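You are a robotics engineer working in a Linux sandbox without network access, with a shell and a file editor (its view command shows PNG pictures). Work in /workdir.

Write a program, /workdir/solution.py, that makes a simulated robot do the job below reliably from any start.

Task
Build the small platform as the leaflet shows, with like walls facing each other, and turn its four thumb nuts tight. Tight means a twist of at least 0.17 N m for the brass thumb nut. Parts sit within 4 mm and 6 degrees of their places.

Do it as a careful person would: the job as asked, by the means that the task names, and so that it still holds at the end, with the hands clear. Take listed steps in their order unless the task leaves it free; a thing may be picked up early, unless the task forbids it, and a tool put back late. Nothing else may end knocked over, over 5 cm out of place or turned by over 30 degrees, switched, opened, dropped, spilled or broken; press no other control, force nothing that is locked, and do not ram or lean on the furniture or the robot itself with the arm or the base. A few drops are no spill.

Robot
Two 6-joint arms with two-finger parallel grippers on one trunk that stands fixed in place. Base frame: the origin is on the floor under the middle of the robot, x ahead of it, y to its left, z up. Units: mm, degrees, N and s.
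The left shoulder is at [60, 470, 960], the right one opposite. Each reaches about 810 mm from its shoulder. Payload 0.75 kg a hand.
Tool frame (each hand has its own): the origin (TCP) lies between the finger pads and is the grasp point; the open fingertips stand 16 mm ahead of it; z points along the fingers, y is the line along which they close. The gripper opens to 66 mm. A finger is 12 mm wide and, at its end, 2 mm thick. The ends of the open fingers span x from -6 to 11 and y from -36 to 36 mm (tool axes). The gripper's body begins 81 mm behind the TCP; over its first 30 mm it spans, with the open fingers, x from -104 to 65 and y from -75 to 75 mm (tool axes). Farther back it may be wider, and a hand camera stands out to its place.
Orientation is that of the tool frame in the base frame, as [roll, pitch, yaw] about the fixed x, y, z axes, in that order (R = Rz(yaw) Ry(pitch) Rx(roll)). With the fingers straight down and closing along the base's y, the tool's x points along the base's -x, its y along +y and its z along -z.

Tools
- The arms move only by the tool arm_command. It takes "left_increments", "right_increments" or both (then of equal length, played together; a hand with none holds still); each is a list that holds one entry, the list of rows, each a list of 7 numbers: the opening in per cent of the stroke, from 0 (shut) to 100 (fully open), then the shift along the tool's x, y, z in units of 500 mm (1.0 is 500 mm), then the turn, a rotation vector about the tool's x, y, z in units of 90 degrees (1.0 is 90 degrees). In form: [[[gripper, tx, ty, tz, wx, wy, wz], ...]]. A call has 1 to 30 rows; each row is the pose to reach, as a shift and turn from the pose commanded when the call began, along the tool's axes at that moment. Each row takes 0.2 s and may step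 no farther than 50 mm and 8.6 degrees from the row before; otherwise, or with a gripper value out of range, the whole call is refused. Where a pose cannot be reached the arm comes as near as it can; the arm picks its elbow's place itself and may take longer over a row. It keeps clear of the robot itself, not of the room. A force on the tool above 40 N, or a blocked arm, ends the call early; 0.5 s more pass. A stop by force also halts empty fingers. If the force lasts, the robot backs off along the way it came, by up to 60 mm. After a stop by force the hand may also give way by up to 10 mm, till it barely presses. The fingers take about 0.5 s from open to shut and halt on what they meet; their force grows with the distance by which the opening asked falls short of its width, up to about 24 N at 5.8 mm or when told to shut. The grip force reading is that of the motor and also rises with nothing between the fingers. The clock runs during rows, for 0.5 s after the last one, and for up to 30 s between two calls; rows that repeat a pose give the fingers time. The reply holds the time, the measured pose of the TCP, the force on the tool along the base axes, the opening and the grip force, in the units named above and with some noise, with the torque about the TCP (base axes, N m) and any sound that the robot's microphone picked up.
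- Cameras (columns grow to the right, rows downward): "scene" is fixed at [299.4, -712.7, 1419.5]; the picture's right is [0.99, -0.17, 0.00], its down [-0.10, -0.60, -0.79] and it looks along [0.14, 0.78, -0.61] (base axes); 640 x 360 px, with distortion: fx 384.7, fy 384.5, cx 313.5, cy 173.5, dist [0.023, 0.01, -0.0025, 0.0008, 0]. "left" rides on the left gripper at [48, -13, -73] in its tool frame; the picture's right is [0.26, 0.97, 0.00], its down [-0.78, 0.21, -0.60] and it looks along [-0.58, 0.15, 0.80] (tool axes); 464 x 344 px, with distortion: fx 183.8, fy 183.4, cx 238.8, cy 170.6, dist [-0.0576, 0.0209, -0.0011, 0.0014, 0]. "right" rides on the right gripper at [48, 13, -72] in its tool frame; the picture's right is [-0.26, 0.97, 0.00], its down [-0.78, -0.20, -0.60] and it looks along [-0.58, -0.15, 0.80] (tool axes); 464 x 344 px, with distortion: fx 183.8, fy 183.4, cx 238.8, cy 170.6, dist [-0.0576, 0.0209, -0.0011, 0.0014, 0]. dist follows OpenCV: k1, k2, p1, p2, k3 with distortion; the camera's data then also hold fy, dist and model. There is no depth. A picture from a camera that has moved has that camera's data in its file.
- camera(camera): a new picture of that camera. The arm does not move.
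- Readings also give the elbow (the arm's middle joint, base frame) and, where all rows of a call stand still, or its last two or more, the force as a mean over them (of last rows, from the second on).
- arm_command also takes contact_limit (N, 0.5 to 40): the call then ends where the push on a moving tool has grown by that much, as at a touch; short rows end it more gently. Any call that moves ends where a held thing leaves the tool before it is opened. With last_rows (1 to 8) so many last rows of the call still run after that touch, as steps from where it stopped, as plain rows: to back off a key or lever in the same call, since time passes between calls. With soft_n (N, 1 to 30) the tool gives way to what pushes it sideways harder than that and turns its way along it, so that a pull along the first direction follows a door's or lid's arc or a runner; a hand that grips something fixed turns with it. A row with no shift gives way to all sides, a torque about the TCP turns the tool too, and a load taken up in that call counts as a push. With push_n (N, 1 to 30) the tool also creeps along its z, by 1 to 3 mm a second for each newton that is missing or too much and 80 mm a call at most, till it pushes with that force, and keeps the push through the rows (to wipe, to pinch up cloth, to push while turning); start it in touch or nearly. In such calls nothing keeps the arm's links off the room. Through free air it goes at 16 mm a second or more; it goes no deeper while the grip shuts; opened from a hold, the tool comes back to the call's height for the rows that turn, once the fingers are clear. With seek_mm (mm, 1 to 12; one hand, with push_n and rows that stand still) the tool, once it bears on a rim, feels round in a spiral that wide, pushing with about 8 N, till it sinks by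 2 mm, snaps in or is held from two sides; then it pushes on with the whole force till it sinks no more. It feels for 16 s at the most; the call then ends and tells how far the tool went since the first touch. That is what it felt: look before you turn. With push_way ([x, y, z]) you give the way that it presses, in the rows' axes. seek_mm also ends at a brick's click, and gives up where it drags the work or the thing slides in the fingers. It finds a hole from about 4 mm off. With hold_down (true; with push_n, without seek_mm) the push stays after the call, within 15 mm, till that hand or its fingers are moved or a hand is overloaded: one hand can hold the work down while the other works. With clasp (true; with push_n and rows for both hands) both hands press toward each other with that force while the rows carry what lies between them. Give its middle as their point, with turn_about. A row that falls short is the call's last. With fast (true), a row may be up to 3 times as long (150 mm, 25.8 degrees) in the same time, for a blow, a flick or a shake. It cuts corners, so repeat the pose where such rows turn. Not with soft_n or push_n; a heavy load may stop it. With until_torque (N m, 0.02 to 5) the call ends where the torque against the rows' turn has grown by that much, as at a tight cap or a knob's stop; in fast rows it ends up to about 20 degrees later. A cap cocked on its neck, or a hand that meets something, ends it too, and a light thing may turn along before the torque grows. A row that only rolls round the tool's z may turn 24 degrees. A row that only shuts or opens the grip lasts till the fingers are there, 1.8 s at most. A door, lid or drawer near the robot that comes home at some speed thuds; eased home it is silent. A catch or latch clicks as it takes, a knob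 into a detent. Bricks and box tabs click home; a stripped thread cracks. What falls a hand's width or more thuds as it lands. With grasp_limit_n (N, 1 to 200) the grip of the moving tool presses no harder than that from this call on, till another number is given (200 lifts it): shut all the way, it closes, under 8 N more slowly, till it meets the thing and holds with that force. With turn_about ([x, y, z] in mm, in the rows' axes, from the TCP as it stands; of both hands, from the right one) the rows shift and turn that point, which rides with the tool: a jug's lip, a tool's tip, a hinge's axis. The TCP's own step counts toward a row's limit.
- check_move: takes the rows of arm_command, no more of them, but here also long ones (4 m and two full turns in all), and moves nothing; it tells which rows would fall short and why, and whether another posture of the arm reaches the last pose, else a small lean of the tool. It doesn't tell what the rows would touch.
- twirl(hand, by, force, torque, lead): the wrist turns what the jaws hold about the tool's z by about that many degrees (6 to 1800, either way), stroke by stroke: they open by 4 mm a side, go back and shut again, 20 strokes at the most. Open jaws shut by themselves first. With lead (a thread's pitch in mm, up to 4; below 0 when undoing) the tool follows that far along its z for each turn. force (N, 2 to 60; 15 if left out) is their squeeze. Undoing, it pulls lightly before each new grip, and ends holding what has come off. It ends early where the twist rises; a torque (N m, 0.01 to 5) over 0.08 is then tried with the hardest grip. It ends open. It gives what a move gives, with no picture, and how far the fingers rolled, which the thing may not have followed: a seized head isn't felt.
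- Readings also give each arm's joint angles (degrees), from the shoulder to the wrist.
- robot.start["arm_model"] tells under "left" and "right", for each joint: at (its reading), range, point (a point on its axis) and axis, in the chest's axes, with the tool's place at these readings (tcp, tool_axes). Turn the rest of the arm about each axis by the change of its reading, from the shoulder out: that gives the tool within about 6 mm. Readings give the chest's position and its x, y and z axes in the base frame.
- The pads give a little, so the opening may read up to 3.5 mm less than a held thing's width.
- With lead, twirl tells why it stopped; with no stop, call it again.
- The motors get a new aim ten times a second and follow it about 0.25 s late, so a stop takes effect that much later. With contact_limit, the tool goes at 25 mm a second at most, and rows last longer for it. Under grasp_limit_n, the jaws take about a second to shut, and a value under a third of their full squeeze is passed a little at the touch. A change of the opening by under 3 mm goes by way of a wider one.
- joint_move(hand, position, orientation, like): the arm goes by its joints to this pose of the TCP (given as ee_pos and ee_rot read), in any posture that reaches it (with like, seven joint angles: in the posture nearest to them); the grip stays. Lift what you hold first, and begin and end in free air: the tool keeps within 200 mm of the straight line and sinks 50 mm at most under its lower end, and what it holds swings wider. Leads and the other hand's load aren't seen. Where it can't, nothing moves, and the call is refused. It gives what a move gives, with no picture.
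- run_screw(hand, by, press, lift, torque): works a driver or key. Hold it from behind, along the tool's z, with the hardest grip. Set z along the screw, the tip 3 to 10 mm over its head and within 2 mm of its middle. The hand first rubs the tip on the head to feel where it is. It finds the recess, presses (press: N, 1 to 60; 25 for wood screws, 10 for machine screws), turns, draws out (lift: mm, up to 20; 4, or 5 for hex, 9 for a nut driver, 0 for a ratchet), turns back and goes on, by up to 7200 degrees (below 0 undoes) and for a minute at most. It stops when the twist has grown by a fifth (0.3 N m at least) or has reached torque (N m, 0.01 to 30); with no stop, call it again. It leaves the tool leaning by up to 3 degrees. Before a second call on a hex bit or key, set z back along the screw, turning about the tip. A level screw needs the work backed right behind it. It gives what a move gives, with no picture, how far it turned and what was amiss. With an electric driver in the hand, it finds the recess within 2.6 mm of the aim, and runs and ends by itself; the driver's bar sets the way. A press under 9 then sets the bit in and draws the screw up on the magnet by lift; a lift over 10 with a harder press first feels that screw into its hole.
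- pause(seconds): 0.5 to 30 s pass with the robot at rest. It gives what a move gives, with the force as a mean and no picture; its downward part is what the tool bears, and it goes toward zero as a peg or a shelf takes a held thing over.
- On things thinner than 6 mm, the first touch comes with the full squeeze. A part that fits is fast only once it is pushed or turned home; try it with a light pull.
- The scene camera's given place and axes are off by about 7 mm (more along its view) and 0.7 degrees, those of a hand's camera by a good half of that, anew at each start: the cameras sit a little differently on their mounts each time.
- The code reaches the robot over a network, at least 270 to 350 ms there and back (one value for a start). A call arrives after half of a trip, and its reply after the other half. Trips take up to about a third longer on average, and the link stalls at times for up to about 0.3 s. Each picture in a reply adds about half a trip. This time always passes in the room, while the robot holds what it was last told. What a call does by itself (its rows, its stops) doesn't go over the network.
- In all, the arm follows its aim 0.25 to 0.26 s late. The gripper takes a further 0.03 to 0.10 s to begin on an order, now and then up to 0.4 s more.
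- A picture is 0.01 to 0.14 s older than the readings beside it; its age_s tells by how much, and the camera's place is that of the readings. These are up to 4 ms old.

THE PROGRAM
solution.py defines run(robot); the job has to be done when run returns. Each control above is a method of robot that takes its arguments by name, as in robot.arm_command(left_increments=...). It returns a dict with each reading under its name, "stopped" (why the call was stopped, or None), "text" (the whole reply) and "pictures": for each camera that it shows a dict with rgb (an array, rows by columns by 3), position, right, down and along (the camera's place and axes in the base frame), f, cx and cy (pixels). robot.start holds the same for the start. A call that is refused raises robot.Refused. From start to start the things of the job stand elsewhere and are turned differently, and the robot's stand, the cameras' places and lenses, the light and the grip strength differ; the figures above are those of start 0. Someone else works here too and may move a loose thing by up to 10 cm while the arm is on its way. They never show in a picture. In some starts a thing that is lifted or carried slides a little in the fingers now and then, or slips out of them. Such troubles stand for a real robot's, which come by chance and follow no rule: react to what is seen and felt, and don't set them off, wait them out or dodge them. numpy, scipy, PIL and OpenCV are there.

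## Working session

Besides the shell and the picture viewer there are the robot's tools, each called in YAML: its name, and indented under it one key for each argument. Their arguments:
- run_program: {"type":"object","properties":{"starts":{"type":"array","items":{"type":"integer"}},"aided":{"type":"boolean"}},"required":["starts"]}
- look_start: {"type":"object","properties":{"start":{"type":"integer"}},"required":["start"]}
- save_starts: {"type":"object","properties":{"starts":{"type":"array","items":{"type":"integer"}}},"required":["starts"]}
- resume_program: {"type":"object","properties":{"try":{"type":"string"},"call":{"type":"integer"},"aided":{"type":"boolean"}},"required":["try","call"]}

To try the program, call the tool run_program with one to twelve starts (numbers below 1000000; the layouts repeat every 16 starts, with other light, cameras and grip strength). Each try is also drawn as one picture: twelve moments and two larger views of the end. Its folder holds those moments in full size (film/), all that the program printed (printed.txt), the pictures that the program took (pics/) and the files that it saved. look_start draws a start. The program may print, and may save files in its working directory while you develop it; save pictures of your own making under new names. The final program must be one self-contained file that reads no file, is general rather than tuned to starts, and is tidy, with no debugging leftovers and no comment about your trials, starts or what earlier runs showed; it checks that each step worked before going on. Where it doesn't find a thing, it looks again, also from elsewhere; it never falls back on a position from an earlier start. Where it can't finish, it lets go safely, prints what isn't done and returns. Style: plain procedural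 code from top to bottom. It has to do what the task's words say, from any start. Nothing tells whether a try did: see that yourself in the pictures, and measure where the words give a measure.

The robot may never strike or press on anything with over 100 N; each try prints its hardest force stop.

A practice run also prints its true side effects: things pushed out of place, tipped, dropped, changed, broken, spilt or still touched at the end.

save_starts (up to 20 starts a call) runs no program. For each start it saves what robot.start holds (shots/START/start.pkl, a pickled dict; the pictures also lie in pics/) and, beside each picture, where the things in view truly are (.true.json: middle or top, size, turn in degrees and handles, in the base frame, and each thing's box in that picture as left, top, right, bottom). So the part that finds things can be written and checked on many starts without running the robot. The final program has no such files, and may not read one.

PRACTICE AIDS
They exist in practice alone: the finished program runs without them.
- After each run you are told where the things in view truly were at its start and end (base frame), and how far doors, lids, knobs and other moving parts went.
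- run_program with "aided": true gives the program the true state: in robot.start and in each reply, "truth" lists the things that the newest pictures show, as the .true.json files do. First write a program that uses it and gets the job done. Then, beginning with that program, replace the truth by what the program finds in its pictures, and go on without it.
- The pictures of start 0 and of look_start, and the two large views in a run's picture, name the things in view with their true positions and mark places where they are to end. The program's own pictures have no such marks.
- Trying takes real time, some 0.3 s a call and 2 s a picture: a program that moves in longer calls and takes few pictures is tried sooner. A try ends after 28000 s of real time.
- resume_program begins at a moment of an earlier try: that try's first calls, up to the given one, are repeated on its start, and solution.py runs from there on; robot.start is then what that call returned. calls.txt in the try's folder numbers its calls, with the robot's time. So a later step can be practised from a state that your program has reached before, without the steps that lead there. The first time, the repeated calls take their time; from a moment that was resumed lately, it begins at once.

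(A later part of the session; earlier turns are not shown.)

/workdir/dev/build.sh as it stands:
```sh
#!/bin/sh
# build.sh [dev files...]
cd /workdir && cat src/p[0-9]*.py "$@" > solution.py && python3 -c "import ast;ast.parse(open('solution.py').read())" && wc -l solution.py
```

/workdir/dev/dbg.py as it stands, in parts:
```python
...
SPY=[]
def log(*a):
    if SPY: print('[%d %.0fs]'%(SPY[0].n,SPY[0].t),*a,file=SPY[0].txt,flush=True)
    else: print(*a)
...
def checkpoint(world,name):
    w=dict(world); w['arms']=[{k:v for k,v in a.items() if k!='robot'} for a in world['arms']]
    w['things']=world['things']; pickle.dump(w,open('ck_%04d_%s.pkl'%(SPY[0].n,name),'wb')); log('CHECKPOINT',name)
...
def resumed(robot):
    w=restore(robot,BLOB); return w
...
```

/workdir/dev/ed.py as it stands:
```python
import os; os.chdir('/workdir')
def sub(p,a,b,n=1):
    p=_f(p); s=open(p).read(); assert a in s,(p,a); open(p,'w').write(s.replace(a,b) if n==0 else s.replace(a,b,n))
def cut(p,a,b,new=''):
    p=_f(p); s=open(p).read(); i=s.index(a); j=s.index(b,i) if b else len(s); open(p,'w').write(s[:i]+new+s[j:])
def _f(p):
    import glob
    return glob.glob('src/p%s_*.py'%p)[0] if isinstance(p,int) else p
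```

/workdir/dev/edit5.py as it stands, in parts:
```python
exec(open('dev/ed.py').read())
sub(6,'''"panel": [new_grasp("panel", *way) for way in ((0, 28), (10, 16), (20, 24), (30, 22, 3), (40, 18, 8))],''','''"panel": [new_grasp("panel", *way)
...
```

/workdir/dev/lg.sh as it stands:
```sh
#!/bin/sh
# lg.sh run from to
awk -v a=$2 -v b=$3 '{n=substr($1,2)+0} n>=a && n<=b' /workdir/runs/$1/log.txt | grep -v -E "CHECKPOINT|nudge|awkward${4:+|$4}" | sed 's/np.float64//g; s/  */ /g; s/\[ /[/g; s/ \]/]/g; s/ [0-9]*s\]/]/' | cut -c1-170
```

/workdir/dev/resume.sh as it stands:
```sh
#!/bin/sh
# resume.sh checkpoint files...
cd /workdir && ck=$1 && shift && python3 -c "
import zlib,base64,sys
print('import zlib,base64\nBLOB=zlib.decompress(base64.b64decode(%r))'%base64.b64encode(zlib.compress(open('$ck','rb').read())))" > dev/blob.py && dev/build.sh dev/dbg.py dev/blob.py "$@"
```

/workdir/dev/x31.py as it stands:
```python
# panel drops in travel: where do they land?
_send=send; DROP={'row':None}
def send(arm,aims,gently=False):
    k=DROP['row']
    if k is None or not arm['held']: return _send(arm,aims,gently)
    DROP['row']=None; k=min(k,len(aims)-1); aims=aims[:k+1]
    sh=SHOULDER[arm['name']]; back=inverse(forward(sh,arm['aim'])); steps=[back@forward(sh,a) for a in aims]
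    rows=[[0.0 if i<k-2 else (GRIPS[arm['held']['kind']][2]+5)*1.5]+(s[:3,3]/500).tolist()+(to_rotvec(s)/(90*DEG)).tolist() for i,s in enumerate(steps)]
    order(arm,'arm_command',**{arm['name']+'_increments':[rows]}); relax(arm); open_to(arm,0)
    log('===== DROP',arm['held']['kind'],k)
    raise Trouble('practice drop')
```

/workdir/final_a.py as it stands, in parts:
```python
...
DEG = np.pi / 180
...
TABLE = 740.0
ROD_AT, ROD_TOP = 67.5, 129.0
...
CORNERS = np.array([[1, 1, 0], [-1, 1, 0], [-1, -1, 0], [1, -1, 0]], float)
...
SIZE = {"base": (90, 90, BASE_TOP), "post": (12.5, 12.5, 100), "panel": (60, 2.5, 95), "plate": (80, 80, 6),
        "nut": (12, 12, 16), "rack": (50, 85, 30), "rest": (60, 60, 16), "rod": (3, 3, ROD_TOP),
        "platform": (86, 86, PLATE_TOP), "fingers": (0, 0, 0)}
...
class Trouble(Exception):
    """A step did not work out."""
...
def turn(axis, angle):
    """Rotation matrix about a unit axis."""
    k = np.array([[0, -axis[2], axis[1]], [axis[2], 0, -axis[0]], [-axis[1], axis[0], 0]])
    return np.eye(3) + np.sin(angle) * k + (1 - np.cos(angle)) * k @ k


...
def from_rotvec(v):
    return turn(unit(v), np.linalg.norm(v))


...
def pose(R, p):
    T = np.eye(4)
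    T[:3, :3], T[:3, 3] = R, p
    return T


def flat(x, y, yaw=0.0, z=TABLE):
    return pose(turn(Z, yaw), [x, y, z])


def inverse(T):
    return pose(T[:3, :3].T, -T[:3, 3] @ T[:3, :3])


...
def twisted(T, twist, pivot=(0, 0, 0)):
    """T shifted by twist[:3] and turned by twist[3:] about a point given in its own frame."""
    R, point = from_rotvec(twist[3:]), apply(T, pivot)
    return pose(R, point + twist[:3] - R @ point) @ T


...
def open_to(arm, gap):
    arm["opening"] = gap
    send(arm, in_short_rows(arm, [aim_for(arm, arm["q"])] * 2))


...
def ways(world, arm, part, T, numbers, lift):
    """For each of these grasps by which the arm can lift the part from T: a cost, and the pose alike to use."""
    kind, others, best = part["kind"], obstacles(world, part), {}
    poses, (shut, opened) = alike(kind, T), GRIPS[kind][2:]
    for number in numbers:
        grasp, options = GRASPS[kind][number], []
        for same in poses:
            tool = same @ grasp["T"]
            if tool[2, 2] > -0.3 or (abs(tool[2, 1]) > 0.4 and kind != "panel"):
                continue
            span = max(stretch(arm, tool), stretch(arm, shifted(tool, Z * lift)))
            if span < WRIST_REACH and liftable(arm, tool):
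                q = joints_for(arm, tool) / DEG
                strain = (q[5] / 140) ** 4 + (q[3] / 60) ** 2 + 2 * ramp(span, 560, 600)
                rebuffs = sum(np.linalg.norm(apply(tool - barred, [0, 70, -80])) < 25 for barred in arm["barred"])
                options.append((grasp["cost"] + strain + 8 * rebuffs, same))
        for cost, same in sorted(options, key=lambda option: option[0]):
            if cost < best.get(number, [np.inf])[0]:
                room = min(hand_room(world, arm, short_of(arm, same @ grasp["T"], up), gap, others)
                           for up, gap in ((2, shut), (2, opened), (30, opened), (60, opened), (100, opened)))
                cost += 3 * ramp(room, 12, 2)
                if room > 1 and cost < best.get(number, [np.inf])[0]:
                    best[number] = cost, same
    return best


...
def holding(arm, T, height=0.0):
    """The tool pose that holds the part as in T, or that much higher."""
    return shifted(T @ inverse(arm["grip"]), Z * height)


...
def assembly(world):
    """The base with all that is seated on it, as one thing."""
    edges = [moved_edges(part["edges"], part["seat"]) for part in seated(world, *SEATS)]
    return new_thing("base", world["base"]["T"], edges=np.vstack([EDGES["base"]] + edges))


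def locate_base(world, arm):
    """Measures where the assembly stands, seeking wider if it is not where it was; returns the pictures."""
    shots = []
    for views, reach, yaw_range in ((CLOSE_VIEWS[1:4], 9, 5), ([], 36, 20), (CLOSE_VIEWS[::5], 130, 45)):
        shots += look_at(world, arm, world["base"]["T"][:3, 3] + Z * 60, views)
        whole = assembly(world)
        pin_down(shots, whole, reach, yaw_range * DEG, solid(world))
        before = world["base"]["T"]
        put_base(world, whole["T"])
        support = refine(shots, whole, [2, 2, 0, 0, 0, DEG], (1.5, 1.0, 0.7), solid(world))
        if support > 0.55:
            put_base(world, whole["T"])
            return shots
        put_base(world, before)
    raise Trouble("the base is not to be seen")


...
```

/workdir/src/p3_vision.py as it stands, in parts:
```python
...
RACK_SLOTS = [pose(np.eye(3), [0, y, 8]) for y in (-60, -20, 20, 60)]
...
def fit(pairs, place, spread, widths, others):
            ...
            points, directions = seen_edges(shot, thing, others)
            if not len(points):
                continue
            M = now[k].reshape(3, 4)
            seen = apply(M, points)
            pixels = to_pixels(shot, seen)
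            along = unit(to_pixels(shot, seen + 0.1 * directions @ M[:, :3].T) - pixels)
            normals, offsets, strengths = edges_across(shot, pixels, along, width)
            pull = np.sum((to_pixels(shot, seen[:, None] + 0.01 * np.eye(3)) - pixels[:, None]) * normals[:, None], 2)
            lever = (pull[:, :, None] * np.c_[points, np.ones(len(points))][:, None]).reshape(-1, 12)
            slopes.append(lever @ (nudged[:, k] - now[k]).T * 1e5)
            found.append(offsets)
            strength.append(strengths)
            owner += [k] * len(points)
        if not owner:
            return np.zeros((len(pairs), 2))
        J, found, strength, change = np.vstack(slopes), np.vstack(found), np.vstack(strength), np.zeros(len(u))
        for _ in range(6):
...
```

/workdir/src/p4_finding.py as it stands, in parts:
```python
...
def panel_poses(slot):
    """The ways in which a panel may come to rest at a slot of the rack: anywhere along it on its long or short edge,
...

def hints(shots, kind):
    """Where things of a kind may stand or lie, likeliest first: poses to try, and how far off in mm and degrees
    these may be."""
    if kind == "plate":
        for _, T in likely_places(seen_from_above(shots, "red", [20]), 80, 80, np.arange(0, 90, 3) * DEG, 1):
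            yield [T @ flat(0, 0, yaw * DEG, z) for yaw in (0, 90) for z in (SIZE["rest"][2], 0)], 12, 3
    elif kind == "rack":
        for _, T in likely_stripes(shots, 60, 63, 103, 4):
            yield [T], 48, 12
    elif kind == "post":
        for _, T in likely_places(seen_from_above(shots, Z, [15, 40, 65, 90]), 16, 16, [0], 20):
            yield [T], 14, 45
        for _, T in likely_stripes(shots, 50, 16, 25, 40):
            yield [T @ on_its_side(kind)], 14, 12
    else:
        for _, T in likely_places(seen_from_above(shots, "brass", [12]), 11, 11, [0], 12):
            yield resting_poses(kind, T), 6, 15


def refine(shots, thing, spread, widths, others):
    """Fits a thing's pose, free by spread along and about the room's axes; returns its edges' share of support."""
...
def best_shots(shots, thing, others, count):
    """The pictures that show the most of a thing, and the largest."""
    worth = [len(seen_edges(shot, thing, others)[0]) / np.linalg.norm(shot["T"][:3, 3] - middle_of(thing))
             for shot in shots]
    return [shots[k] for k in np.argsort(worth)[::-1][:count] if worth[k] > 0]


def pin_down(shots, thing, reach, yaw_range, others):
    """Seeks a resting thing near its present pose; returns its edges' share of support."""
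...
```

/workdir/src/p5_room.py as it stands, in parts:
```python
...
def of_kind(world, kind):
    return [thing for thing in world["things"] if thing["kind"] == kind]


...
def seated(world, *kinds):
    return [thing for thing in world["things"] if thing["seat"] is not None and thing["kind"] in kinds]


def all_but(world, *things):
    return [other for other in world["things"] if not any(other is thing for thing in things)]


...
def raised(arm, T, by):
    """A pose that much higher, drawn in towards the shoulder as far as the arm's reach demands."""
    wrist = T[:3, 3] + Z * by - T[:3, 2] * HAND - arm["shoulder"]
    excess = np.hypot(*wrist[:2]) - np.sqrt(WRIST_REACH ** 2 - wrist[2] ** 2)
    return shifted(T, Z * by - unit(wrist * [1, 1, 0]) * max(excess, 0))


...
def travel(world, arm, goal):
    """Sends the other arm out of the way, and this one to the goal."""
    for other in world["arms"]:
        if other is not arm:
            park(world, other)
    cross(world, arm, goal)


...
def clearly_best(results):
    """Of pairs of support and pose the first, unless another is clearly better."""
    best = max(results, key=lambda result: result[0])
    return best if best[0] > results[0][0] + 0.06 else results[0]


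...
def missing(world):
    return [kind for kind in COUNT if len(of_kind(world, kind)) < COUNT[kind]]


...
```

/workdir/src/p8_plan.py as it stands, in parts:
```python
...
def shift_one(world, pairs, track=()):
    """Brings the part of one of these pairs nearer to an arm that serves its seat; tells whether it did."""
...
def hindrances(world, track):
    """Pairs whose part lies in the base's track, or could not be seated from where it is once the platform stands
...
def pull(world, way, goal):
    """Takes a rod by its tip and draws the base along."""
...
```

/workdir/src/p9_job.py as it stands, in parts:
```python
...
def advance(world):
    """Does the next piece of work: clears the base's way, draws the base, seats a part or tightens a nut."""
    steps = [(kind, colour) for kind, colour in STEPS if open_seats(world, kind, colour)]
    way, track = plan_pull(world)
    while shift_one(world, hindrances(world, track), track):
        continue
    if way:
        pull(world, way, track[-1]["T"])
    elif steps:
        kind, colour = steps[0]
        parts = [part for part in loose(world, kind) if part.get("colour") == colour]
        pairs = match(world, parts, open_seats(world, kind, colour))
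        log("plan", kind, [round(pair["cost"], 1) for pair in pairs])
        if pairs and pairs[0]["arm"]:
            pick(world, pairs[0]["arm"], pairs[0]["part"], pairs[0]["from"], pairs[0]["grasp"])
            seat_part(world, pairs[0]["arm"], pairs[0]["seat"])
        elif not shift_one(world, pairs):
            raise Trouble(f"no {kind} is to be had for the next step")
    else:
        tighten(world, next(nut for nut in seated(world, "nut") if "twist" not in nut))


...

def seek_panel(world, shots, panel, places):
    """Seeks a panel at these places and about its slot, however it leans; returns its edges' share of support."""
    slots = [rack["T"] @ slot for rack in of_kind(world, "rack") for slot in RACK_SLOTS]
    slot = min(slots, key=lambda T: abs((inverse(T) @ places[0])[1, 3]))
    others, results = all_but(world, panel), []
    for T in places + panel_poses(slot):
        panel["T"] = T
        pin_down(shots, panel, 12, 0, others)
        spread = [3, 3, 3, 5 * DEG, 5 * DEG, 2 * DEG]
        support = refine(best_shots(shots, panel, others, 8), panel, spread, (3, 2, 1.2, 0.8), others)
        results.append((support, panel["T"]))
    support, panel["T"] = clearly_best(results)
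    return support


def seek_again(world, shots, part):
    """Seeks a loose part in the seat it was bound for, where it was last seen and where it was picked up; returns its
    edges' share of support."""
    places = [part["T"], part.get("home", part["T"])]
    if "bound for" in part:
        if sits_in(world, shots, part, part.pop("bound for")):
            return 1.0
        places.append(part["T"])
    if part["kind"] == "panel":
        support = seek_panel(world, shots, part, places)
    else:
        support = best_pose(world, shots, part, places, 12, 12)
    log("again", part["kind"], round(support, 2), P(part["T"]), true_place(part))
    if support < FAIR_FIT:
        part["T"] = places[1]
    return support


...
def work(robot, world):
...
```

```bash
cd /workdir
python3 - <<'E'
exec(open('dev/ed.py').read())
sub(3,'pull = np.sum((to_pixels','rate = np.sum((to_pixels'); sub(3,'(pull[:, :, None]','(rate[:, :, None]')
sub(4,'''def hints(shots, kind):''','''def plate_poses(shots):
    """The poses that the plate would have, however it lies, if a picture's largest red patch were the whole of it."""
    poses = []
    for shot in shots:
        patches = cv2.findContours(np.uint8(shot["colours"]["red"] > 0), cv2.RETR_EXTERNAL, cv2.CHAIN_APPROX_SIMPLE)[0]
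        hulls = [cv2.convexHull(patch) for patch in patches if cv2.contourArea(patch) > 800]
        hull = max(hulls, key=cv2.contourArea, default=[])
        if len(hull) < 4:
            continue
        lens = np.vstack([np.c_[np.diag(shot["focal"]), shot["centre"]], Z])
        corners = np.float64(cv2.approxPolyN(hull, 4)).reshape(4, 2)
        solved, rotvec, middle = cv2.solvePnP(CORNERS * SIZE["plate"], corners, lens, shot["dist"])
        T = shot["T"] @ pose(from_rotvec(rotvec.ravel()), middle.ravel())
        if solved and -15 < T[2, 3] - TABLE < ROD_TOP + 20:
            T = T @ pose(turn(X, np.pi * (T[2, 2] < 0)), Z * 0)
            poses += [T @ flat(0, 0, yaw * DEG, -SIZE["plate"][2]) for yaw in (0, 90)]
    return poses


def hints(shots, kind):''')
sub(7,'''def locate_base(world, arm):''','''def without_plate(shot):
    """The picture, with what is red in it counting as unseen."""
    red = cv2.dilate(np.uint8(shot["colours"]["red"] > 0), np.ones((5, 5), np.uint8))
    return dict(shot, free=shot["free"] & (red == 0))


def locate_base(world, arm):''')
sub(7,'''        whole = assembly(world)
        pin_down(shots, whole, reach''','''        whole, clear = assembly(world), shots if seated(world, "plate") else [without_plate(shot) for shot in shots]
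        pin_down(clear, whole, reach''')
sub(7,'refine(shots, whole, [2, 2, 0','refine(clear, whole, [2, 2, 0')
cut(9,'def seek_panel(','def seek_again(','''def nearest_slot(world, T):
    slots = [rack["T"] @ slot for rack in of_kind(world, "rack") for slot in RACK_SLOTS]
    return min(slots, key=lambda slot: abs((inverse(slot) @ T)[1, 3]))


def seek_leaning(world, shots, part, places):
    """Seeks a part at these places, however it leans there; returns its edges' share of support."""
    others, spread, results = all_but(world, part), [3, 3, 3, 5 * DEG, 5 * DEG, 2 * DEG], []
    for T in places:
        part["T"] = T
        pin_down(shots, part, 12, 0, others)
        support = refine(best_shots(shots, part, others, 8), part, spread, (3, 2, 1.2, 0.8), others)
        results.append((support, part["T"]))
    log("leaning", part["kind"], ' '.join('%d' % (100 * result[0]) for result in results))
    support, part["T"] = clearly_best(results)
    return support


''')
sub(9,'''        support = seek_panel(world, shots, part, places)
''','''        support = seek_leaning(world, shots, part, places + panel_poses(nearest_slot(world, places[0])))
    elif part["kind"] == "plate" and not part["examined"]:
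        support = seek_leaning(world, shots, part, places + plate_poses(shots))
''')
sub(9,'''    while shift_one(world, hindrances(world, track), track):''','''    while (way or not seated(world, "panel")) and shift_one(world, hindrances(world, track), track):''')
sub(6,'''(abs(tool[2, 1]) > 0.4 and kind != "panel")''','''(abs(tool[2, 1]) > 0.4 and kind in ("post", "nut"))''')
E
cat > dev/x36.py <<'E'
# plate drops in travel
_carry=carry_over; ROWS=[]
def carry_over(world,arm,T,height):
    if ROWS and arm['held']['kind']=='plate':
        k=ROWS.pop(0)
        if k>0 and np.linalg.norm((arm['held']['T']-T)[:2,3])>100: DROP['row']=k
        else:
            rng=np.random.default_rng(SPY[0].n); T1=twisted(T,np.r_[turn(Z,rng.uniform(-2.3,-.8))@X*abs(k),0,0,rng.uniform(-15,15)*DEG])
            travel(world,arm,raised(arm,holding(arm,T1),50)); open_to(arm,34); open_to(arm,0); log('===== DROP plate off',k); raise Trouble('practice drop')
    return _carry(world,arm,T,height)
_la=look_again
def look_again(world):
    SPY[0].camera(camera='scene'); log('  truth',[(t['centre'],t['yaw'],t['tilt']) for t in SPY[0].truth if 'top plate' in t['name']]); _la(world)
_undone=undone
def undone(world): return {k:v+len(ROWS) for k,v in _undone(world).items() if 'nut' not in k}
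def main(robot):
    ROWS[:]=PLAN; world=resumed(robot)
    for t in world['things']: t.setdefault('examined',True)
    work(robot,world)
E
echo "PLAN=[-25,-10,-45,-70,9]" > dev/plan.py; dev/resume.sh runs/032_start49/ck_0486_go.pkl dev/x31.py dev/plan.py dev/x36.py
```

```text
2354 solution.py
```

resume_program:
  try: "032_start49"
  call: 486
  aided: true

```text
start 49: the program ran to its end; ended at 1734 s after 319 calls; force stops 0; side effects: none; picture: runs/045_start49/film.png
truly, at the start (base frame, mm): platform base middle [498.0, -3.0, 805.0], turned 142.0 degrees; slotted post middle [288.0, -148.0, 790.0], turned -106.0 degrees; slotted post middle [389.0, -251.0, 790.0], turned 4.0 degrees; slotted post middle [439.0, -168.0, 790.0], turned -29.0 degrees; slotted post middle [459.0, -223.0, 790.0], turned -137.0 degrees; white wall panel middle [500.0, 317.0, 795.0], turned -9.0 degrees; black wall panel middle [494.0, 277.0, 795.0], turned -9.0 degrees; black wall panel middle [481.0, 198.0, 795.0], turned -9.0 degrees; white wall panel middle [488.0, 238.0, 795.0], turned -9.0 degrees; top plate middle [467.0, -384.0, 759.0], turned -76.0 degrees; brass thumb nut middle [295.0, 294.0, 748.0], turned -32.0 degrees; brass thumb nut middle [302.0, 88.0, 748.0], turned 166.0 degrees; brass thumb nut middle [293.0, -310.0, 748.0], turned -9.0 degrees; brass thumb nut middle [556.0, -199.0, 748.0], turned -97.0 degrees; panel rack middle [491.0, 258.0, 755.0], turned -99.0 degrees
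truly, at the end (base frame, mm): platform base middle [321.0, 61.0, 805.0], turned 95.0 degrees; slotted post middle [382.0, 135.0, 800.0], turned -84.0 degrees; slotted post middle [248.0, 123.0, 800.0], turned 5.0 degrees; slotted post middle [259.0, -12.0, 800.0], turned 3.0 degrees; white wall panel middle [327.0, -7.0, 801.0], turned 5.0 degrees; black wall panel middle [389.0, 67.0, 801.0], turned -85.0 degrees; black wall panel middle [254.0, 55.0, 801.0], turned -85.0 degrees; white wall panel middle [315.0, 128.0, 801.0], turned 5.0 degrees; top plate middle [321.0, 61.0, 853.0], turned 5.0 degrees; brass thumb nut middle [295.0, 294.0, 748.0], turned -32.0 degrees; brass thumb nut middle [363.0, 385.0, 748.0], turned -150.0 degrees; brass thumb nut middle [293.0, -310.0, 748.0], turned -9.0 degrees; brass thumb nut middle [556.0, -199.0, 748.0], turned -97.0 degrees; plate rest middle [467.0, -384.0, 748.0], turned -76.0 degrees; panel rack middle [491.0, 258.0, 755.0], turned -99.0 degrees
Setback: practice drop.
Setback: practice drop.
Setback: practice drop.
Setback: practice drop.
Setback: practice drop.
Done. Twist on the nuts, N m:
```

```bash
cd /workdir; dev/lg.sh 045_start49 0 999 "TEXT|STOPPED|hint|again nut|practice|down|over|touch|first|second|shut|lifted" | head -70
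```

```text
[3] plan plate [(2.0)]
[6] pick plate right 10 [466.5 -391.8 756.] rv[0. 0. 13.4] 0.96 [-1.8 -0.9 0.] rv[0. 0. 0.4] T(-2.0 -9.1 0.0 y-76 t0)
[11] grip 0.93 [-0.1 0.1 1.1] rv[0.1 -0. 0.] gap 27.4 T(-1.7 -7.4 1.4 y-77 t1)
[14] ===== DROP plate off -25
[18] truth [([307.0, 41.0, 865.0], 5.0, 8)]
[24] locate left 3 0.73 [324.7 55.2 740.] rv[0. 0. 4.6] moved [0.4 -0.1 0.] rv[0. 0. -0.] T(3.7 -5.8 0.0 y95 t0)
[49] inspect plate 0.31 [0.57 -0.36 -0.1] T(18.3 13.8 -12.1 y5 t8)
[49] leaning plate 47 47 62 75 93 93 75 93 75 93 75 33 32 66 68 75 93 75 93
[49] again plate 0.94 [309.4 35.8 862.1] rv[6.5 7.1 94.4] T(2.8 -5.2 0.1 y5 t8)
[58] examined plate 4 [(0.95), (0.96)] 9 T(3.0 -5.1 0.1 y5 t8)
[58] plan plate [(0.0)]
[61] pick plate left 0 [309.6 35.8 862.1] rv[-6.9 6.4 -85.2] 0.97 [-0.7 -0.4 -0.1] rv[0. 0. -0.1] T(2.6 -4.5 0.1 y5 t8)
[67] grip 0.98 [0.9 1.2 0.3] rv[0.4 -0.5 0.1] gap 27.3 T(3.5 -5.5 -0.7 y5 t9)
[70] ===== DROP plate off -10
[74] truth [([321.0, 52.0, 872.0], -6.0, 0)]
[80] locate left 3 0.71 [324.7 55.4 740.] rv[0. 0. 4.7] moved [0.1 0.2 0.] rv[0. 0. 0.2] T(3.7 -5.6 0.0 y95 t0)
[105] inspect plate 0.42 [-0.96 -3.25 19.03] T(2.8 0.1 0.0 y-6 t0)
[105] leaning plate 53 53 58 76 94 76 94 94 76 94 76 35 35 67 68 76 94 76 94
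[105] again plate 0.94 [324.3 46.2 869.8] rv[-0.1 -0. -96.6] T(3.3 -5.8 0.8 y-6 t0)
[114] examined plate 4 [(0.95), (0.96)] 0 T(3.1 -5.7 0.8 y-6 t0)
[114] plan plate [(0.0)]
[117] pick plate left 0 [324.1 46.3 869.8] rv[-0.1 -0. -96.7] 0.97 [-0. 0.5 0.] rv[0. -0. 0.] T(3.6 -5.7 0.8 y-6 t0)
[123] grip 0.96 [-0.3 -0.2 -0.1] rv[0.1 -0. 0.1] gap 27.2 T(3.6 -5.5 0.7 y-6 t1)
[126] ===== DROP plate off -45
[130] truth [([331.0, 22.0, 867.0], -9.0, 13)]
[136] locate left 3 0.74 [324.5 55.4 740.] rv[0. 0. 4.7] moved [-0.2 0. 0.] rv[0. 0. -0.1] T(3.5 -5.6 0.0 y95 t0)
[161] inspect plate 0.29 [1.69 -1.52 21.21] T(-4.8 31.8 7.2 y-9 t13)
[161] leaning plate 48 48 34 76 93 76 93 93 76 93 76 70 68 76 93 76 93
[161] again plate 0.94 [334.2 15.2 864.] rv[-11.4 8. 79.9] T(3.1 -6.2 -0.0 y-9 t13)
[170] examined plate 4 [(0.91), (0.92)] 13 T(3.0 -5.9 -0.0 y-9 t13)
[170] plan plate [(0.0)]
[173] pick plate left 0 [334. 15.4 864.] rv[-8.3 -12. -99.4] 0.96 [-0.2 0.4 0.] rv[0. 0. 0.] T(3.4 -5.8 -0.0 y-9 t13)
[179] grip 0.92 [-0.3 -0.2 0.1] rv[-0.2 0.1 0.2] gap 27.3 T(2.8 -5.6 0.3 y-9 t12)
[182] ===== DROP plate off -70
[186] truth [([363.0, 8.0, 853.0], 18.0, 1)]
[192] locate left 3 0.71 [324.2 55.5 740.] rv[0. 0. 4.6] moved [-0.3 0.2 0.] rv[0. 0. -0.] T(3.2 -5.5 0.0 y95 t0)
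[217] inspect plate 0.39 [-0.43 0.55 -4.44] T(-39.2 48.1 -4.4 y18 t1)
[217] leaning plate 31 31 39 91 75 90 75 75 91 90 75 32 33 31 32 70 68 75 91 75 90
[217] again plate 0.91 [366.3 1.7 850.] rv[-0.3 -0.8 -72.5] T(3.3 -6.3 0.0 y18 t1)
[226] examined plate 4 [(0.9), (0.9)] 1 T(3.6 -6.5 0.0 y18 t1)
[226] plan plate [(4.9)]
[229] pick plate left 10 [366.7 1.5 850.] rv[-0.3 -0.8 -72.5] 0.98 [-0.7 -0.1 0.] rv[-0. -0. -0.1] T(3.3 -5.9 0.0 y18 t1)
[238] grip 0.97 [0.7 -0.1 0.1] rv[0.2 -0.1 -0.] gap 27.3 T(2.5 -5.6 -0.2 y18 t0)
[241] ===== DROP plate off 9
[245] truth [([311.0, 54.0, 863.0], 21.0, 8)]
[251] locate left 3 0.64 [324.6 55.3 740.] rv[0. 0. 4.4] moved [0.3 -0.3 0.] rv[0. 0. -0.3] T(3.6 -5.7 0.0 y95 t0)
[276] inspect plate 0.33 [-0.79 -0.82 -0.37] T(12.8 0.4 -10.4 y21 t8)
[276] leaning plate 28 28 40 91 73 91 73 73 91 91 73 24 23 71 91 73 91
[276] again plate 0.91 [314.2 48.3 860.9] rv[-6.9 -5.8 -69.5] T(3.2 -5.3 0.9 y21 t8)
[285] examined plate 4 [(0.9), (0.9)] 9 T(3.3 -5.1 0.9 y21 t8)
[285] plan plate [(0.0)]
[288] pick plate left 0 [314.3 48.4 860.9] rv[-6.9 -5.8 -69.5] 0.95 [0. -0.3 -0.] rv[-0. 0. -0.1] T(3.0 -5.2 0.9 y21 t8)
[294] grip 0.98 [-0.3 0.7 0.] rv[0. -0.1 0.] gap 27.6 T(2.9 -4.8 0.2 y21 t8)
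[299] grip 0.98 [0. 0. 0.] rv[0. -0. 0.] gap 27.6 T(3.0 -5.3 0.6 y5 t0)
[299] base 0 0.0 [0. 0. 0.] rv[0. 0. 0.]
[304] grip 0.99 [0. 0.1 -0.] rv[0. -0.2 -0.] gap 27.6 T(3.1 -5.1 -0.0 y5 t0)
[306] grip 0.99 [-0. -0. -0.] rv[-0. -0. -0.] gap 27.6 T(3.8 -4.9 0.8 y5 t0)
[308] grip 0.99 [0. -0. 0.] rv[0. -0.1 -0.] gap 27.6 T(3.9 -5.8 0.8 y5 t0)
[316] locate left 3 0.82 [324.6 54.9 740.] rv[0. 0. 4.2] moved [-0. -0.4 0.] rv[0. 0. -0.2] T(3.6 -6.1 0.0 y95 t0)
[316] inspect plate 0.93 [0.05 0.02 0.52] T(3.6 -6.1 0.5 y5 t0)
[319] END cpu 43
```

```bash
cd /workdir; cp -r src src_045; cat > dev/x37.py <<'E'
# in-travel drops, no tightening
_carry=carry_over; _pick=pick; STATE={'plan':None,'fresh':False}
def pick(world,arm,part,T,number):
    _pick(world,arm,part,T,number); STATE['fresh']=True
def carry_over(world,arm,T,height):
    if STATE['plan'] is None:
        STATE['rng']=np.random.default_rng(int(world['base']['T'][0,3]*100)); STATE['plan']=dict(PLAN)
    k=arm['held']['kind']; rng=STATE['rng']; fresh,STATE['fresh']=STATE['fresh'],False
    if fresh and STATE['plan'].get(k) and 'bound for' in arm['held'] and rng.uniform()<{'post':.4,'nut':.6,'plate':1,'panel':.4}[k]:
        STATE['plan'][k]-=1; DROP['row']=int(rng.integers(*{'plate':(7,15),'panel':(6,9)}.get(k,(10,22))))
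    return _carry(world,arm,T,height)
_look_again=look_again
def look_again(world):
    SPY[0].truths=[]; SPY[0].camera(camera='scene')
    try: _look_again(world)
    finally:
        log('  truth',list({(t['name'][-5:],tuple(t['centre']),t['tilt']) for ts in SPY[0].truths for t in ts if t['tilt']>3 and 'leaf' not in t['name'] or 'nut' in t['name'] and 749<t['centre'][2]<868}))
    log('MISSING',missing(world))
    STATE['lost']=STATE.get('lost',0)+1 if missing(world) else 0
    key=str(undone(world))+str(STATE['plan']); STATE[key]=STATE.get(key,0)+1
    if STATE['lost']>1 or STATE[key]>3: checkpoint(world,'lost'); raise RuntimeError('practice ends: part lost')
_undone=undone
def undone(world): return {k:v for k,v in _undone(world).items() if 'tighten' not in k}
_main=main
def main(robot):
    try: _main(robot)
    except KeyError as e:
        if 'twist' not in str(e): raise
        print('all set')
E
echo "PLAN={'post':1,'nut':2,'plate':1}" > dev/plan.py; dev/build.sh dev/dbg.py dev/x31.py dev/plan.py dev/x37.py
```

```text
2362 solution.py
```

run_program:
  starts: [16,18,19,21,24,27,29,31]
  aided: true

```text
start 16: the program ran to its end; ended at 2260 s after 1019 calls; force stops 0; side effects: none; picture: runs/046_start16/film.png
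truly, at the start (base frame, mm): platform base middle [629.0, 114.0, 805.0], turned 162.0 degrees; slotted post middle [703.0, -185.0, 790.0], turned 110.0 degrees; slotted post middle [462.0, -140.0, 790.0], turned 53.0 degrees; slotted post middle [384.0, -180.0, 790.0], turned 93.0 degrees; slotted post middle [464.0, -2.0, 790.0], turned -15.0 degrees; white wall panel middle [534.0, 441.0, 795.0], turned 1.0 degrees; black wall panel middle [535.0, 401.0, 795.0], turned 1.0 degrees; black wall panel middle [536.0, 321.0, 795.0], turned 1.0 degrees; white wall panel middle [536.0, 361.0, 795.0], turned 1.0 degrees; top plate middle [570.0, -277.0, 759.0], turned -88.0 degrees; brass thumb nut middle [445.0, 96.0, 748.0], turned 90.0 degrees; brass thumb nut middle [451.0, 163.0, 748.0], turned -175.0 degrees; brass thumb nut middle [540.0, -81.0, 748.0], turned 131.0 degrees; brass thumb nut middle [557.0, -146.0, 748.0], turned 67.0 degrees; panel rack middle [535.0, 381.0, 755.0], turned -89.0 degrees
truly, at the end (base frame, mm): platform base middle [445.0, 139.0, 805.0], turned 139.0 degrees; slotted post middle [439.0, 234.0, 800.0], turned 139.0 degrees; slotted post middle [451.0, 43.0, 800.0], turned -41.0 degrees; slotted post middle [350.0, 132.0, 800.0], turned 139.0 degrees; slotted post middle [540.0, 145.0, 800.0], turned -131.0 degrees; white wall panel middle [401.0, 86.0, 801.0], turned -41.0 degrees; black wall panel middle [495.0, 93.0, 801.0], turned -131.0 degrees; black wall panel middle [394.0, 182.0, 801.0], turned -131.0 degrees; white wall panel middle [490.0, 188.0, 801.0], turned -41.0 degrees; top plate middle [446.0, 138.0, 853.0], turned -41.0 degrees; brass thumb nut middle [540.0, 145.0, 870.0], turned -86.0 degrees; brass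 thumb nut middle [439.0, 234.0, 870.0], turned -173.0 degrees; brass thumb nut middle [350.0, 133.0, 870.0], turned -147.0 degrees; brass thumb nut middle [451.0, 44.0, 870.0], turned 92.0 degrees; panel rack middle [535.0, 381.0, 755.0], turned -89.0 degrees
Setback: the nut is not where it was.
Setback: practice drop.
Setback: practice drop.
Setback: practice drop.
all set

start 18: the program ran to its end; ended at 1448 s after 660 calls; force stops 0; side effects: none; picture: runs/046_start18/film.png
truly, at the start (base frame, mm): platform base middle [525.0, 30.0, 805.0], turned 177.0 degrees; slotted post middle [622.0, 176.0, 790.0], turned -140.0 degrees; slotted post middle [360.0, -82.0, 790.0], turned -99.0 degrees; slotted post middle [343.0, 18.0, 790.0], turned 69.0 degrees; slotted post middle [340.0, -168.0, 790.0], turned -85.0 degrees; white wall panel middle [515.0, 323.0, 795.0], turned -20.0 degrees; black wall panel middle [501.0, 285.0, 795.0], turned -20.0 degrees; black wall panel middle [473.0, 210.0, 795.0], turned -20.0 degrees; white wall panel middle [487.0, 248.0, 795.0], turned -20.0 degrees; top plate middle [557.0, -303.0, 759.0], turned -122.0 degrees; brass thumb nut middle [430.0, 434.0, 748.0], turned -143.0 degrees; brass thumb nut middle [345.0, 382.0, 748.0], turned 100.0 degrees; brass thumb nut middle [354.0, -353.0, 748.0], turned -8.0 degrees; brass thumb nut middle [667.0, -158.0, 748.0], turned -138.0 degrees; panel rack middle [494.0, 267.0, 755.0], turned -110.0 degrees
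truly, at the end (base frame, mm): platform base middle [372.0, 24.0, 805.0], turned 171.0 degrees; slotted post middle [315.0, 101.0, 800.0], turned 170.0 degrees; slotted post middle [428.0, -53.0, 800.0], turned -98.0 degrees; slotted post middle [448.0, 81.0, 800.0], turned -8.0 degrees; slotted post middle [295.0, -33.0, 800.0], turned -8.0 degrees; white wall panel middle [382.0, 90.0, 801.0], turned -8.0 degrees; black wall panel middle [305.0, 33.0, 801.0], turned -98.0 degrees; white wall panel middle [362.0, -44.0, 801.0], turned -8.0 degrees; top plate middle [371.0, 24.0, 853.0], turned -9.0 degrees; brass thumb nut middle [315.0, 101.0, 870.0], turned 119.0 degrees; brass thumb nut middle [448.0, 81.0, 870.0], turned 107.0 degrees; brass thumb nut middle [295.0, -33.0, 870.0], turned 65.0 degrees; panel rack middle [494.0, 267.0, 755.0], turned -110.0 degrees; plate rest middle [556.0, -303.0, 748.0], turned -122.0 degrees
Setback: practice drop.
all set

start 19: the program ran to its end; ended at 2416 s after 1069 calls; force stops 0; side effects: none; picture: runs/046_start19/film.png
truly, at the start (base frame, mm): platform base middle [468.0, 16.0, 805.0], turned -94.0 degrees; slotted post middle [531.0, -173.0, 790.0], turned 3.0 degrees; slotted post middle [487.0, -118.0, 790.0], turned 44.0 degrees; slotted post middle [350.0, -306.0, 790.0], turned -78.0 degrees; slotted post middle [283.0, -86.0, 790.0], turned -30.0 degrees; white wall panel middle [408.0, 288.0, 795.0], turned -1.0 degrees; black wall panel middle [407.0, 248.0, 795.0], turned -1.0 degrees; black wall panel middle [406.0, 168.0, 795.0], turned -1.0 degrees; white wall panel middle [407.0, 208.0, 795.0], turned -1.0 degrees; top plate middle [570.0, -403.0, 759.0],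 turned -102.0 degrees; brass thumb nut middle [318.0, 55.0, 748.0], turned 40.0 degrees; brass thumb nut middle [526.0, 153.0, 748.0], turned -131.0 degrees; brass thumb nut middle [640.0, -161.0, 748.0], turned 88.0 degrees; brass thumb nut middle [591.0, -193.0, 748.0], turned 31.0 degrees; plate rest middle [570.0, -403.0, 748.0], turned -102.0 degrees; panel rack middle [407.0, 228.0, 755.0], turned -91.0 degrees
truly, at the end (base frame, mm): platform base middle [332.0, 24.0, 805.0], turned 179.0 degrees; slotted post middle [266.0, 92.0, 800.0], turned 89.0 degrees; top plate middle [333.0, 24.0, 853.0], turned -1.0 degrees; brass thumb nut middle [471.0, 11.0, 752.0], turned -129.0 degrees; brass thumb nut middle [401.0, 90.0, 870.0], turned -124.0 degrees; plate rest middle [570.0, -403.0, 748.0], turned -102.0 degrees; panel rack middle [408.0, 236.0, 755.0], turned -90.0 degrees
Setback: practice drop.
Setback: a panel does not sit in its place.
Setback: practice drop.
Setback: practice drop.
Setback: no nut is to be had for the next step.
Setback: no nut is to be had for the next step.
Setback: no nut is to be had for the next step.
Setback: no nut is to be had for the next step.
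CRASH RuntimeError: practice ends: part lost

start 21: the program ran to its end; ended at 1447 s after 571 calls; force stops 0; side effects: none; picture: runs/046_start21/film.png
truly, at the start (base frame, mm): platform base middle [554.0, 116.0, 805.0], turned 102.0 degrees; slotted post middle [380.0, -201.0, 790.0], turned -172.0 degrees; slotted post middle [395.0, -142.0, 790.0], turned -93.0 degrees; slotted post middle [315.0, -161.0, 790.0], turned -97.0 degrees; slotted post middle [299.0, 102.0, 790.0], turned 28.0 degrees; white wall panel middle [490.0, 402.0, 795.0], turned -13.0 degrees; black wall panel middle [481.0, 363.0, 795.0], turned -13.0 degrees; black wall panel middle [463.0, 285.0, 795.0], turned -13.0 degrees; white wall panel middle [472.0, 324.0, 795.0], turned -13.0 degrees; top plate middle [395.0, -335.0, 759.0], turned -107.0 degrees; brass thumb nut middle [370.0, 221.0, 748.0], turned -25.0 degrees; brass thumb nut middle [359.0, 380.0, 748.0], turned -175.0 degrees; brass thumb nut middle [502.0, -35.0, 748.0], turned -69.0 degrees; brass thumb nut middle [417.0, -91.0, 748.0], turned -3.0 degrees; panel rack middle [477.0, 344.0, 755.0], turned -103.0 degrees; plate rest middle [395.0, -335.0, 748.0], turned -107.0 degrees
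truly, at the end (base frame, mm): platform base middle [353.0, 37.0, 805.0], turned 72.0 degrees; slotted post middle [380.0, -201.0, 790.0], turned -172.0 degrees; slotted post middle [395.0, -142.0, 790.0], turned -93.0 degrees; slotted post middle [312.0, -164.0, 790.0], turned -101.0 degrees; slotted post middle [386.0, 498.0, 790.0], turned 96.0 degrees; white wall panel middle [490.0, 402.0, 795.0], turned -13.0 degrees; black wall panel middle [481.0, 363.0, 795.0], turned -13.0 degrees; black wall panel middle [463.0, 285.0, 795.0], turned -13.0 degrees; white wall panel middle [472.0, 324.0, 795.0], turned -13.0 degrees; top plate middle [395.0, -335.0, 759.0], turned -107.0 degrees; brass thumb nut middle [325.0, 279.0, 748.0], turned 10.0 degrees; brass thumb nut middle [359.0, 380.0, 748.0], turned -175.0 degrees; brass thumb nut middle [536.0, -424.0, 752.0], turned -175.0 degrees; panel rack middle [477.0, 344.0, 755.0], turned -103.0 degrees; plate rest middle [395.0, -335.0, 748.0], turned -107.0 degrees; leaflet middle [784.0, 179.0, 873.0], turned -89.0 degrees
Setback: the right arm was stopped: stopped in row 8 (right hand): the held thing left the tool; the commanded pose is now the measured one.
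Setback: the nut is not where it was.
Setback: the right arm was stopped: stopped in row 1 (right hand): the held thing left the tool; the commanded pose is now the measured one.
Setback: the right arm was stopped: stopped in row 11 (right hand): the held thing left the tool; the commanded pose is now the measured one.
CRASH RuntimeError: practice ends: part lost

start 24: the program ran to its end; ended at 2280 s after 997 calls; force stops 0; side effects: none; picture: runs/046_start24/film.png
truly, at the start (base frame, mm): platform base middle [570.0, -15.0, 805.0], turned 3.0 degrees; slotted post middle [507.0, -198.0, 790.0], turned 72.0 degrees; slotted post middle [344.0, -258.0, 790.0], turned -20.0 degrees; slotted post middle [696.0, -222.0, 790.0], turned 45.0 degrees; slotted post middle [591.0, -178.0, 790.0], turned 117.0 degrees; white wall panel middle [469.0, 297.0, 795.0], turned 8.0 degrees; black wall panel middle [474.0, 258.0, 795.0], turned 8.0 degrees; black wall panel middle [485.0, 178.0, 795.0], turned 8.0 degrees; white wall panel middle [479.0, 218.0, 795.0], turned 8.0 degrees; top plate middle [396.0, -474.0, 759.0], turned -71.0 degrees; brass thumb nut middle [653.0, 240.0, 748.0], turned -78.0 degrees; brass thumb nut middle [381.0, 217.0, 748.0], turned -50.0 degrees; brass thumb nut middle [373.0, -165.0, 748.0], turned -18.0 degrees; brass thumb nut middle [447.0, -160.0, 748.0], turned -29.0 degrees; panel rack middle [477.0, 238.0, 755.0], turned -82.0 degrees; plate rest middle [396.0, -474.0, 748.0], turned -71.0 degrees
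truly, at the end (base frame, mm): platform base middle [383.0, 17.0, 805.0], turned -93.0 degrees; slotted post middle [454.0, 81.0, 800.0], turned -92.0 degrees; slotted post middle [319.0, 87.0, 800.0], turned 87.0 degrees; slotted post middle [447.0, -53.0, 800.0], turned 178.0 degrees; white wall panel middle [380.0, -51.0, 801.0], turned -2.0 degrees; white wall panel middle [386.0, 83.0, 801.0], turned -3.0 degrees; top plate middle [384.0, 17.0, 853.0], turned -3.0 degrees; brass thumb nut middle [453.0, 81.0, 870.0], turned -47.0 degrees; brass thumb nut middle [318.0, 87.0, 870.0], turned -111.0 degrees; brass thumb nut middle [312.0, -47.0, 870.0], turned 18.0 degrees; brass thumb nut middle [447.0, -54.0, 870.0], turned 73.0 degrees; plate rest middle [396.0, -474.0, 748.0], turned -71.0 degrees; panel rack middle [477.0, 237.0, 755.0], turned -82.0 degrees
Setback: practice drop.
Setback: practice drop.
Setback: practice drop.
Setback: practice drop.
all set

start 27: the program ran to its end; ended at 2571 s after 1035 calls; force stops 0; side effects: none; picture: runs/046_start27/film.png
truly, at the start (base frame, mm): platform base middle [365.0, 150.0, 805.0], turned -3.0 degrees; slotted post middle [426.0, -137.0, 790.0], turned 134.0 degrees; slotted post middle [511.0, 40.0, 790.0], turned -24.0 degrees; slotted post middle [613.0, 124.0, 790.0], turned -83.0 degrees; slotted post middle [390.0, -74.0, 790.0], turned 32.0 degrees; white wall panel middle [516.0, 407.0, 795.0], turned -3.0 degrees; black wall panel middle [514.0, 367.0, 795.0], turned -3.0 degrees; black wall panel middle [509.0, 287.0, 795.0], turned -3.0 degrees; white wall panel middle [512.0, 327.0, 795.0], turned -3.0 degrees; top plate middle [401.0, -318.0, 759.0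], turned -109.0 degrees; brass thumb nut middle [288.0, 469.0, 748.0], turned 168.0 degrees; brass thumb nut middle [512.0, 520.0, 748.0], turned 52.0 degrees; brass thumb nut middle [317.0, 4.0, 748.0], turned -10.0 degrees; brass thumb nut middle [368.0, 7.0, 748.0], turned -113.0 degrees; panel rack middle [513.0, 347.0, 755.0], turned -93.0 degrees; plate rest middle [401.0, -318.0, 748.0], turned -109.0 degrees
truly, at the end (base frame, mm): platform base middle [365.0, 150.0, 805.0], turned -3.0 degrees; slotted post middle [300.0, 220.0, 800.0], turned 178.0 degrees; slotted post middle [435.0, 215.0, 800.0], turned -3.0 degrees; slotted post middle [429.0, 80.0, 800.0], turned 178.0 degrees; slotted post middle [294.0, 86.0, 800.0], turned 88.0 degrees; white wall panel middle [361.0, 82.0, 801.0], turned -3.0 degrees; black wall panel middle [298.0, 152.0, 801.0], turned -93.0 degrees; black wall panel middle [432.0, 148.0, 801.0], turned -93.0 degrees; white wall panel middle [368.0, 217.0, 801.0], turned -2.0 degrees; top plate middle [365.0, 150.0, 853.0], turned 178.0 degrees; brass thumb nut middle [429.0, 80.0, 870.0], turned 84.0 degrees; brass thumb nut middle [386.0, 258.0, 752.0], turned 6.0 degrees; brass thumb nut middle [318.0, -39.0, 748.0], turned 8.0 degrees; brass thumb nut middle [371.0, 6.0, 748.0], turned -117.0 degrees; plate rest middle [401.0, -318.0, 748.0], turned -109.0 degrees; leaflet middle [768.0, -18.0, 873.0], turned -98.0 degrees
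Setback: practice drop.
Setback: the left arm was stopped: stopped in row 17 (left hand): the held thing left the tool; the commanded pose is now the measured one.
Setback: a panel does not sit in its place.
Setback: practice drop.
Setback: the plate is not in the fingers.
Setback: practice drop.
Setback: practice drop.
CRASH RuntimeError: practice ends: part lost

start 29: the program ran to its end; ended at 1172 s after 446 calls; force stops 0; side effects: kit post on the floor; picture: runs/046_start29/film.png
truly, at the start (base frame, mm): platform base middle [505.0, -6.0, 805.0], turned 180.0 degrees; slotted post middle [480.0, -211.0, 790.0], turned -89.0 degrees; slotted post middle [678.0, 56.0, 790.0], turned -178.0 degrees; slotted post middle [565.0, -148.0, 790.0], turned 55.0 degrees; slotted post middle [319.0, -222.0, 790.0], turned -122.0 degrees; white wall panel middle [571.0, 257.0, 795.0], turned 30.0 degrees; black wall panel middle [591.0, 222.0, 795.0], turned 30.0 degrees; black wall panel middle [631.0, 153.0, 795.0], turned 30.0 degrees; white wall panel middle [611.0, 187.0, 795.0], turned 30.0 degrees; top plate middle [486.0, -386.0, 759.0], turned -71.0 degrees; brass thumb nut middle [383.0, 162.0, 748.0], turned -166.0 degrees; brass thumb nut middle [351.0, 371.0, 748.0], turned 72.0 degrees; brass thumb nut middle [525.0, -197.0, 748.0], turned 177.0 degrees; brass thumb nut middle [600.0, -210.0, 748.0], turned 98.0 degrees; plate rest middle [486.0, -386.0, 748.0], turned -71.0 degrees
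truly, at the end (base frame, mm): platform base middle [379.0, 10.0, 805.0], turned 176.0 degrees; slotted post middle [307.0, -53.0, 800.0], turned -3.0 degrees; slotted post middle [316.0, 82.0, 800.0], turned -4.0 degrees; slotted post middle [442.0, -62.0, 800.0], turned 86.0 degrees; slotted post middle [182.0, -233.0, 16.0], turned -107.0 degrees; white wall panel middle [571.0, 257.0, 795.0], turned 30.0 degrees; black wall panel middle [591.0, 222.0, 795.0], turned 30.0 degrees; black wall panel middle [631.0, 153.0, 795.0], turned 30.0 degrees; white wall panel middle [611.0, 187.0, 795.0], turned 30.0 degrees; top plate middle [486.0, -386.0, 759.0], turned -71.0 degrees; brass thumb nut middle [374.0, 238.0, 748.0], turned -120.0 degrees; brass thumb nut middle [351.0, 371.0, 748.0], turned 72.0 degrees; brass thumb nut middle [525.0, -197.0, 748.0], turned 177.0 degrees; brass thumb nut middle [600.0, -210.0, 748.0], turned 98.0 degrees; plate rest middle [486.0, -386.0, 748.0], turned -71.0 degrees
Setback: practice drop.
Setback: no post is to be had for the next step.
CRASH RuntimeError: practice ends: part lost

start 31: the program ran to its end; ended at 2410 s after 1024 calls; force stops 0; side effects: none; picture: runs/046_start31/film.png
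truly, at the start (base frame, mm): platform base middle [459.0, 79.0, 805.0], turned -11.0 degrees; slotted post middle [631.0, 7.0, 790.0], turned -123.0 degrees; slotted post middle [704.0, -320.0, 790.0], turned -110.0 degrees; slotted post middle [562.0, -61.0, 790.0], turned 78.0 degrees; slotted post middle [523.0, -125.0, 790.0], turned 127.0 degrees; white wall panel middle [582.0, 381.0, 795.0], turned -11.0 degrees; black wall panel middle [574.0, 342.0, 795.0], turned -11.0 degrees; black wall panel middle [558.0, 263.0, 795.0], turned -11.0 degrees; white wall panel middle [566.0, 303.0, 795.0], turned -11.0 degrees; top plate middle [479.0, -335.0, 759.0], turned -70.0 degrees; brass thumb nut middle [330.0, 287.0, 748.0], turned 162.0 degrees; brass thumb nut middle [392.0, 378.0, 748.0], turned 131.0 degrees; brass thumb nut middle [523.0, -178.0, 748.0], turned 73.0 degrees; brass thumb nut middle [407.0, -137.0, 748.0], turned -45.0 degrees; panel rack middle [570.0, 322.0, 755.0], turned -101.0 degrees
truly, at the end (base frame, mm): platform base middle [386.0, 19.0, 805.0], turned -1.0 degrees; slotted post middle [454.0, 85.0, 800.0], turned -180.0 degrees; slotted post middle [452.0, -50.0, 800.0], turned -1.0 degrees; slotted post middle [317.0, -48.0, 800.0], turned 89.0 degrees; slotted post middle [320.0, 87.0, 800.0], turned 179.0 degrees; white wall panel middle [385.0, -50.0, 801.0], turned -1.0 degrees; black wall panel middle [319.0, 21.0, 801.0], turned -91.0 degrees; white wall panel middle [387.0, 86.0, 801.0], turned 0.0 degrees; top plate middle [386.0, 19.0, 853.0], turned -1.0 degrees; brass thumb nut middle [319.0, 87.0, 870.0], turned 94.0 degrees; brass thumb nut middle [454.0, 85.0, 870.0], turned 14.0 degrees; brass thumb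 nut middle [317.0, -48.0, 870.0], turned 133.0 degrees; brass thumb nut middle [452.0, -50.0, 870.0], turned -12.0 degrees; plate rest middle [479.0, -335.0, 748.0], turned -70.0 degrees; panel rack middle [570.0, 322.0, 755.0], turned -101.0 degrees
Setback: practice drop.
Setback: practice drop.
Setback: practice drop.
Setback: practice drop.
all set
```

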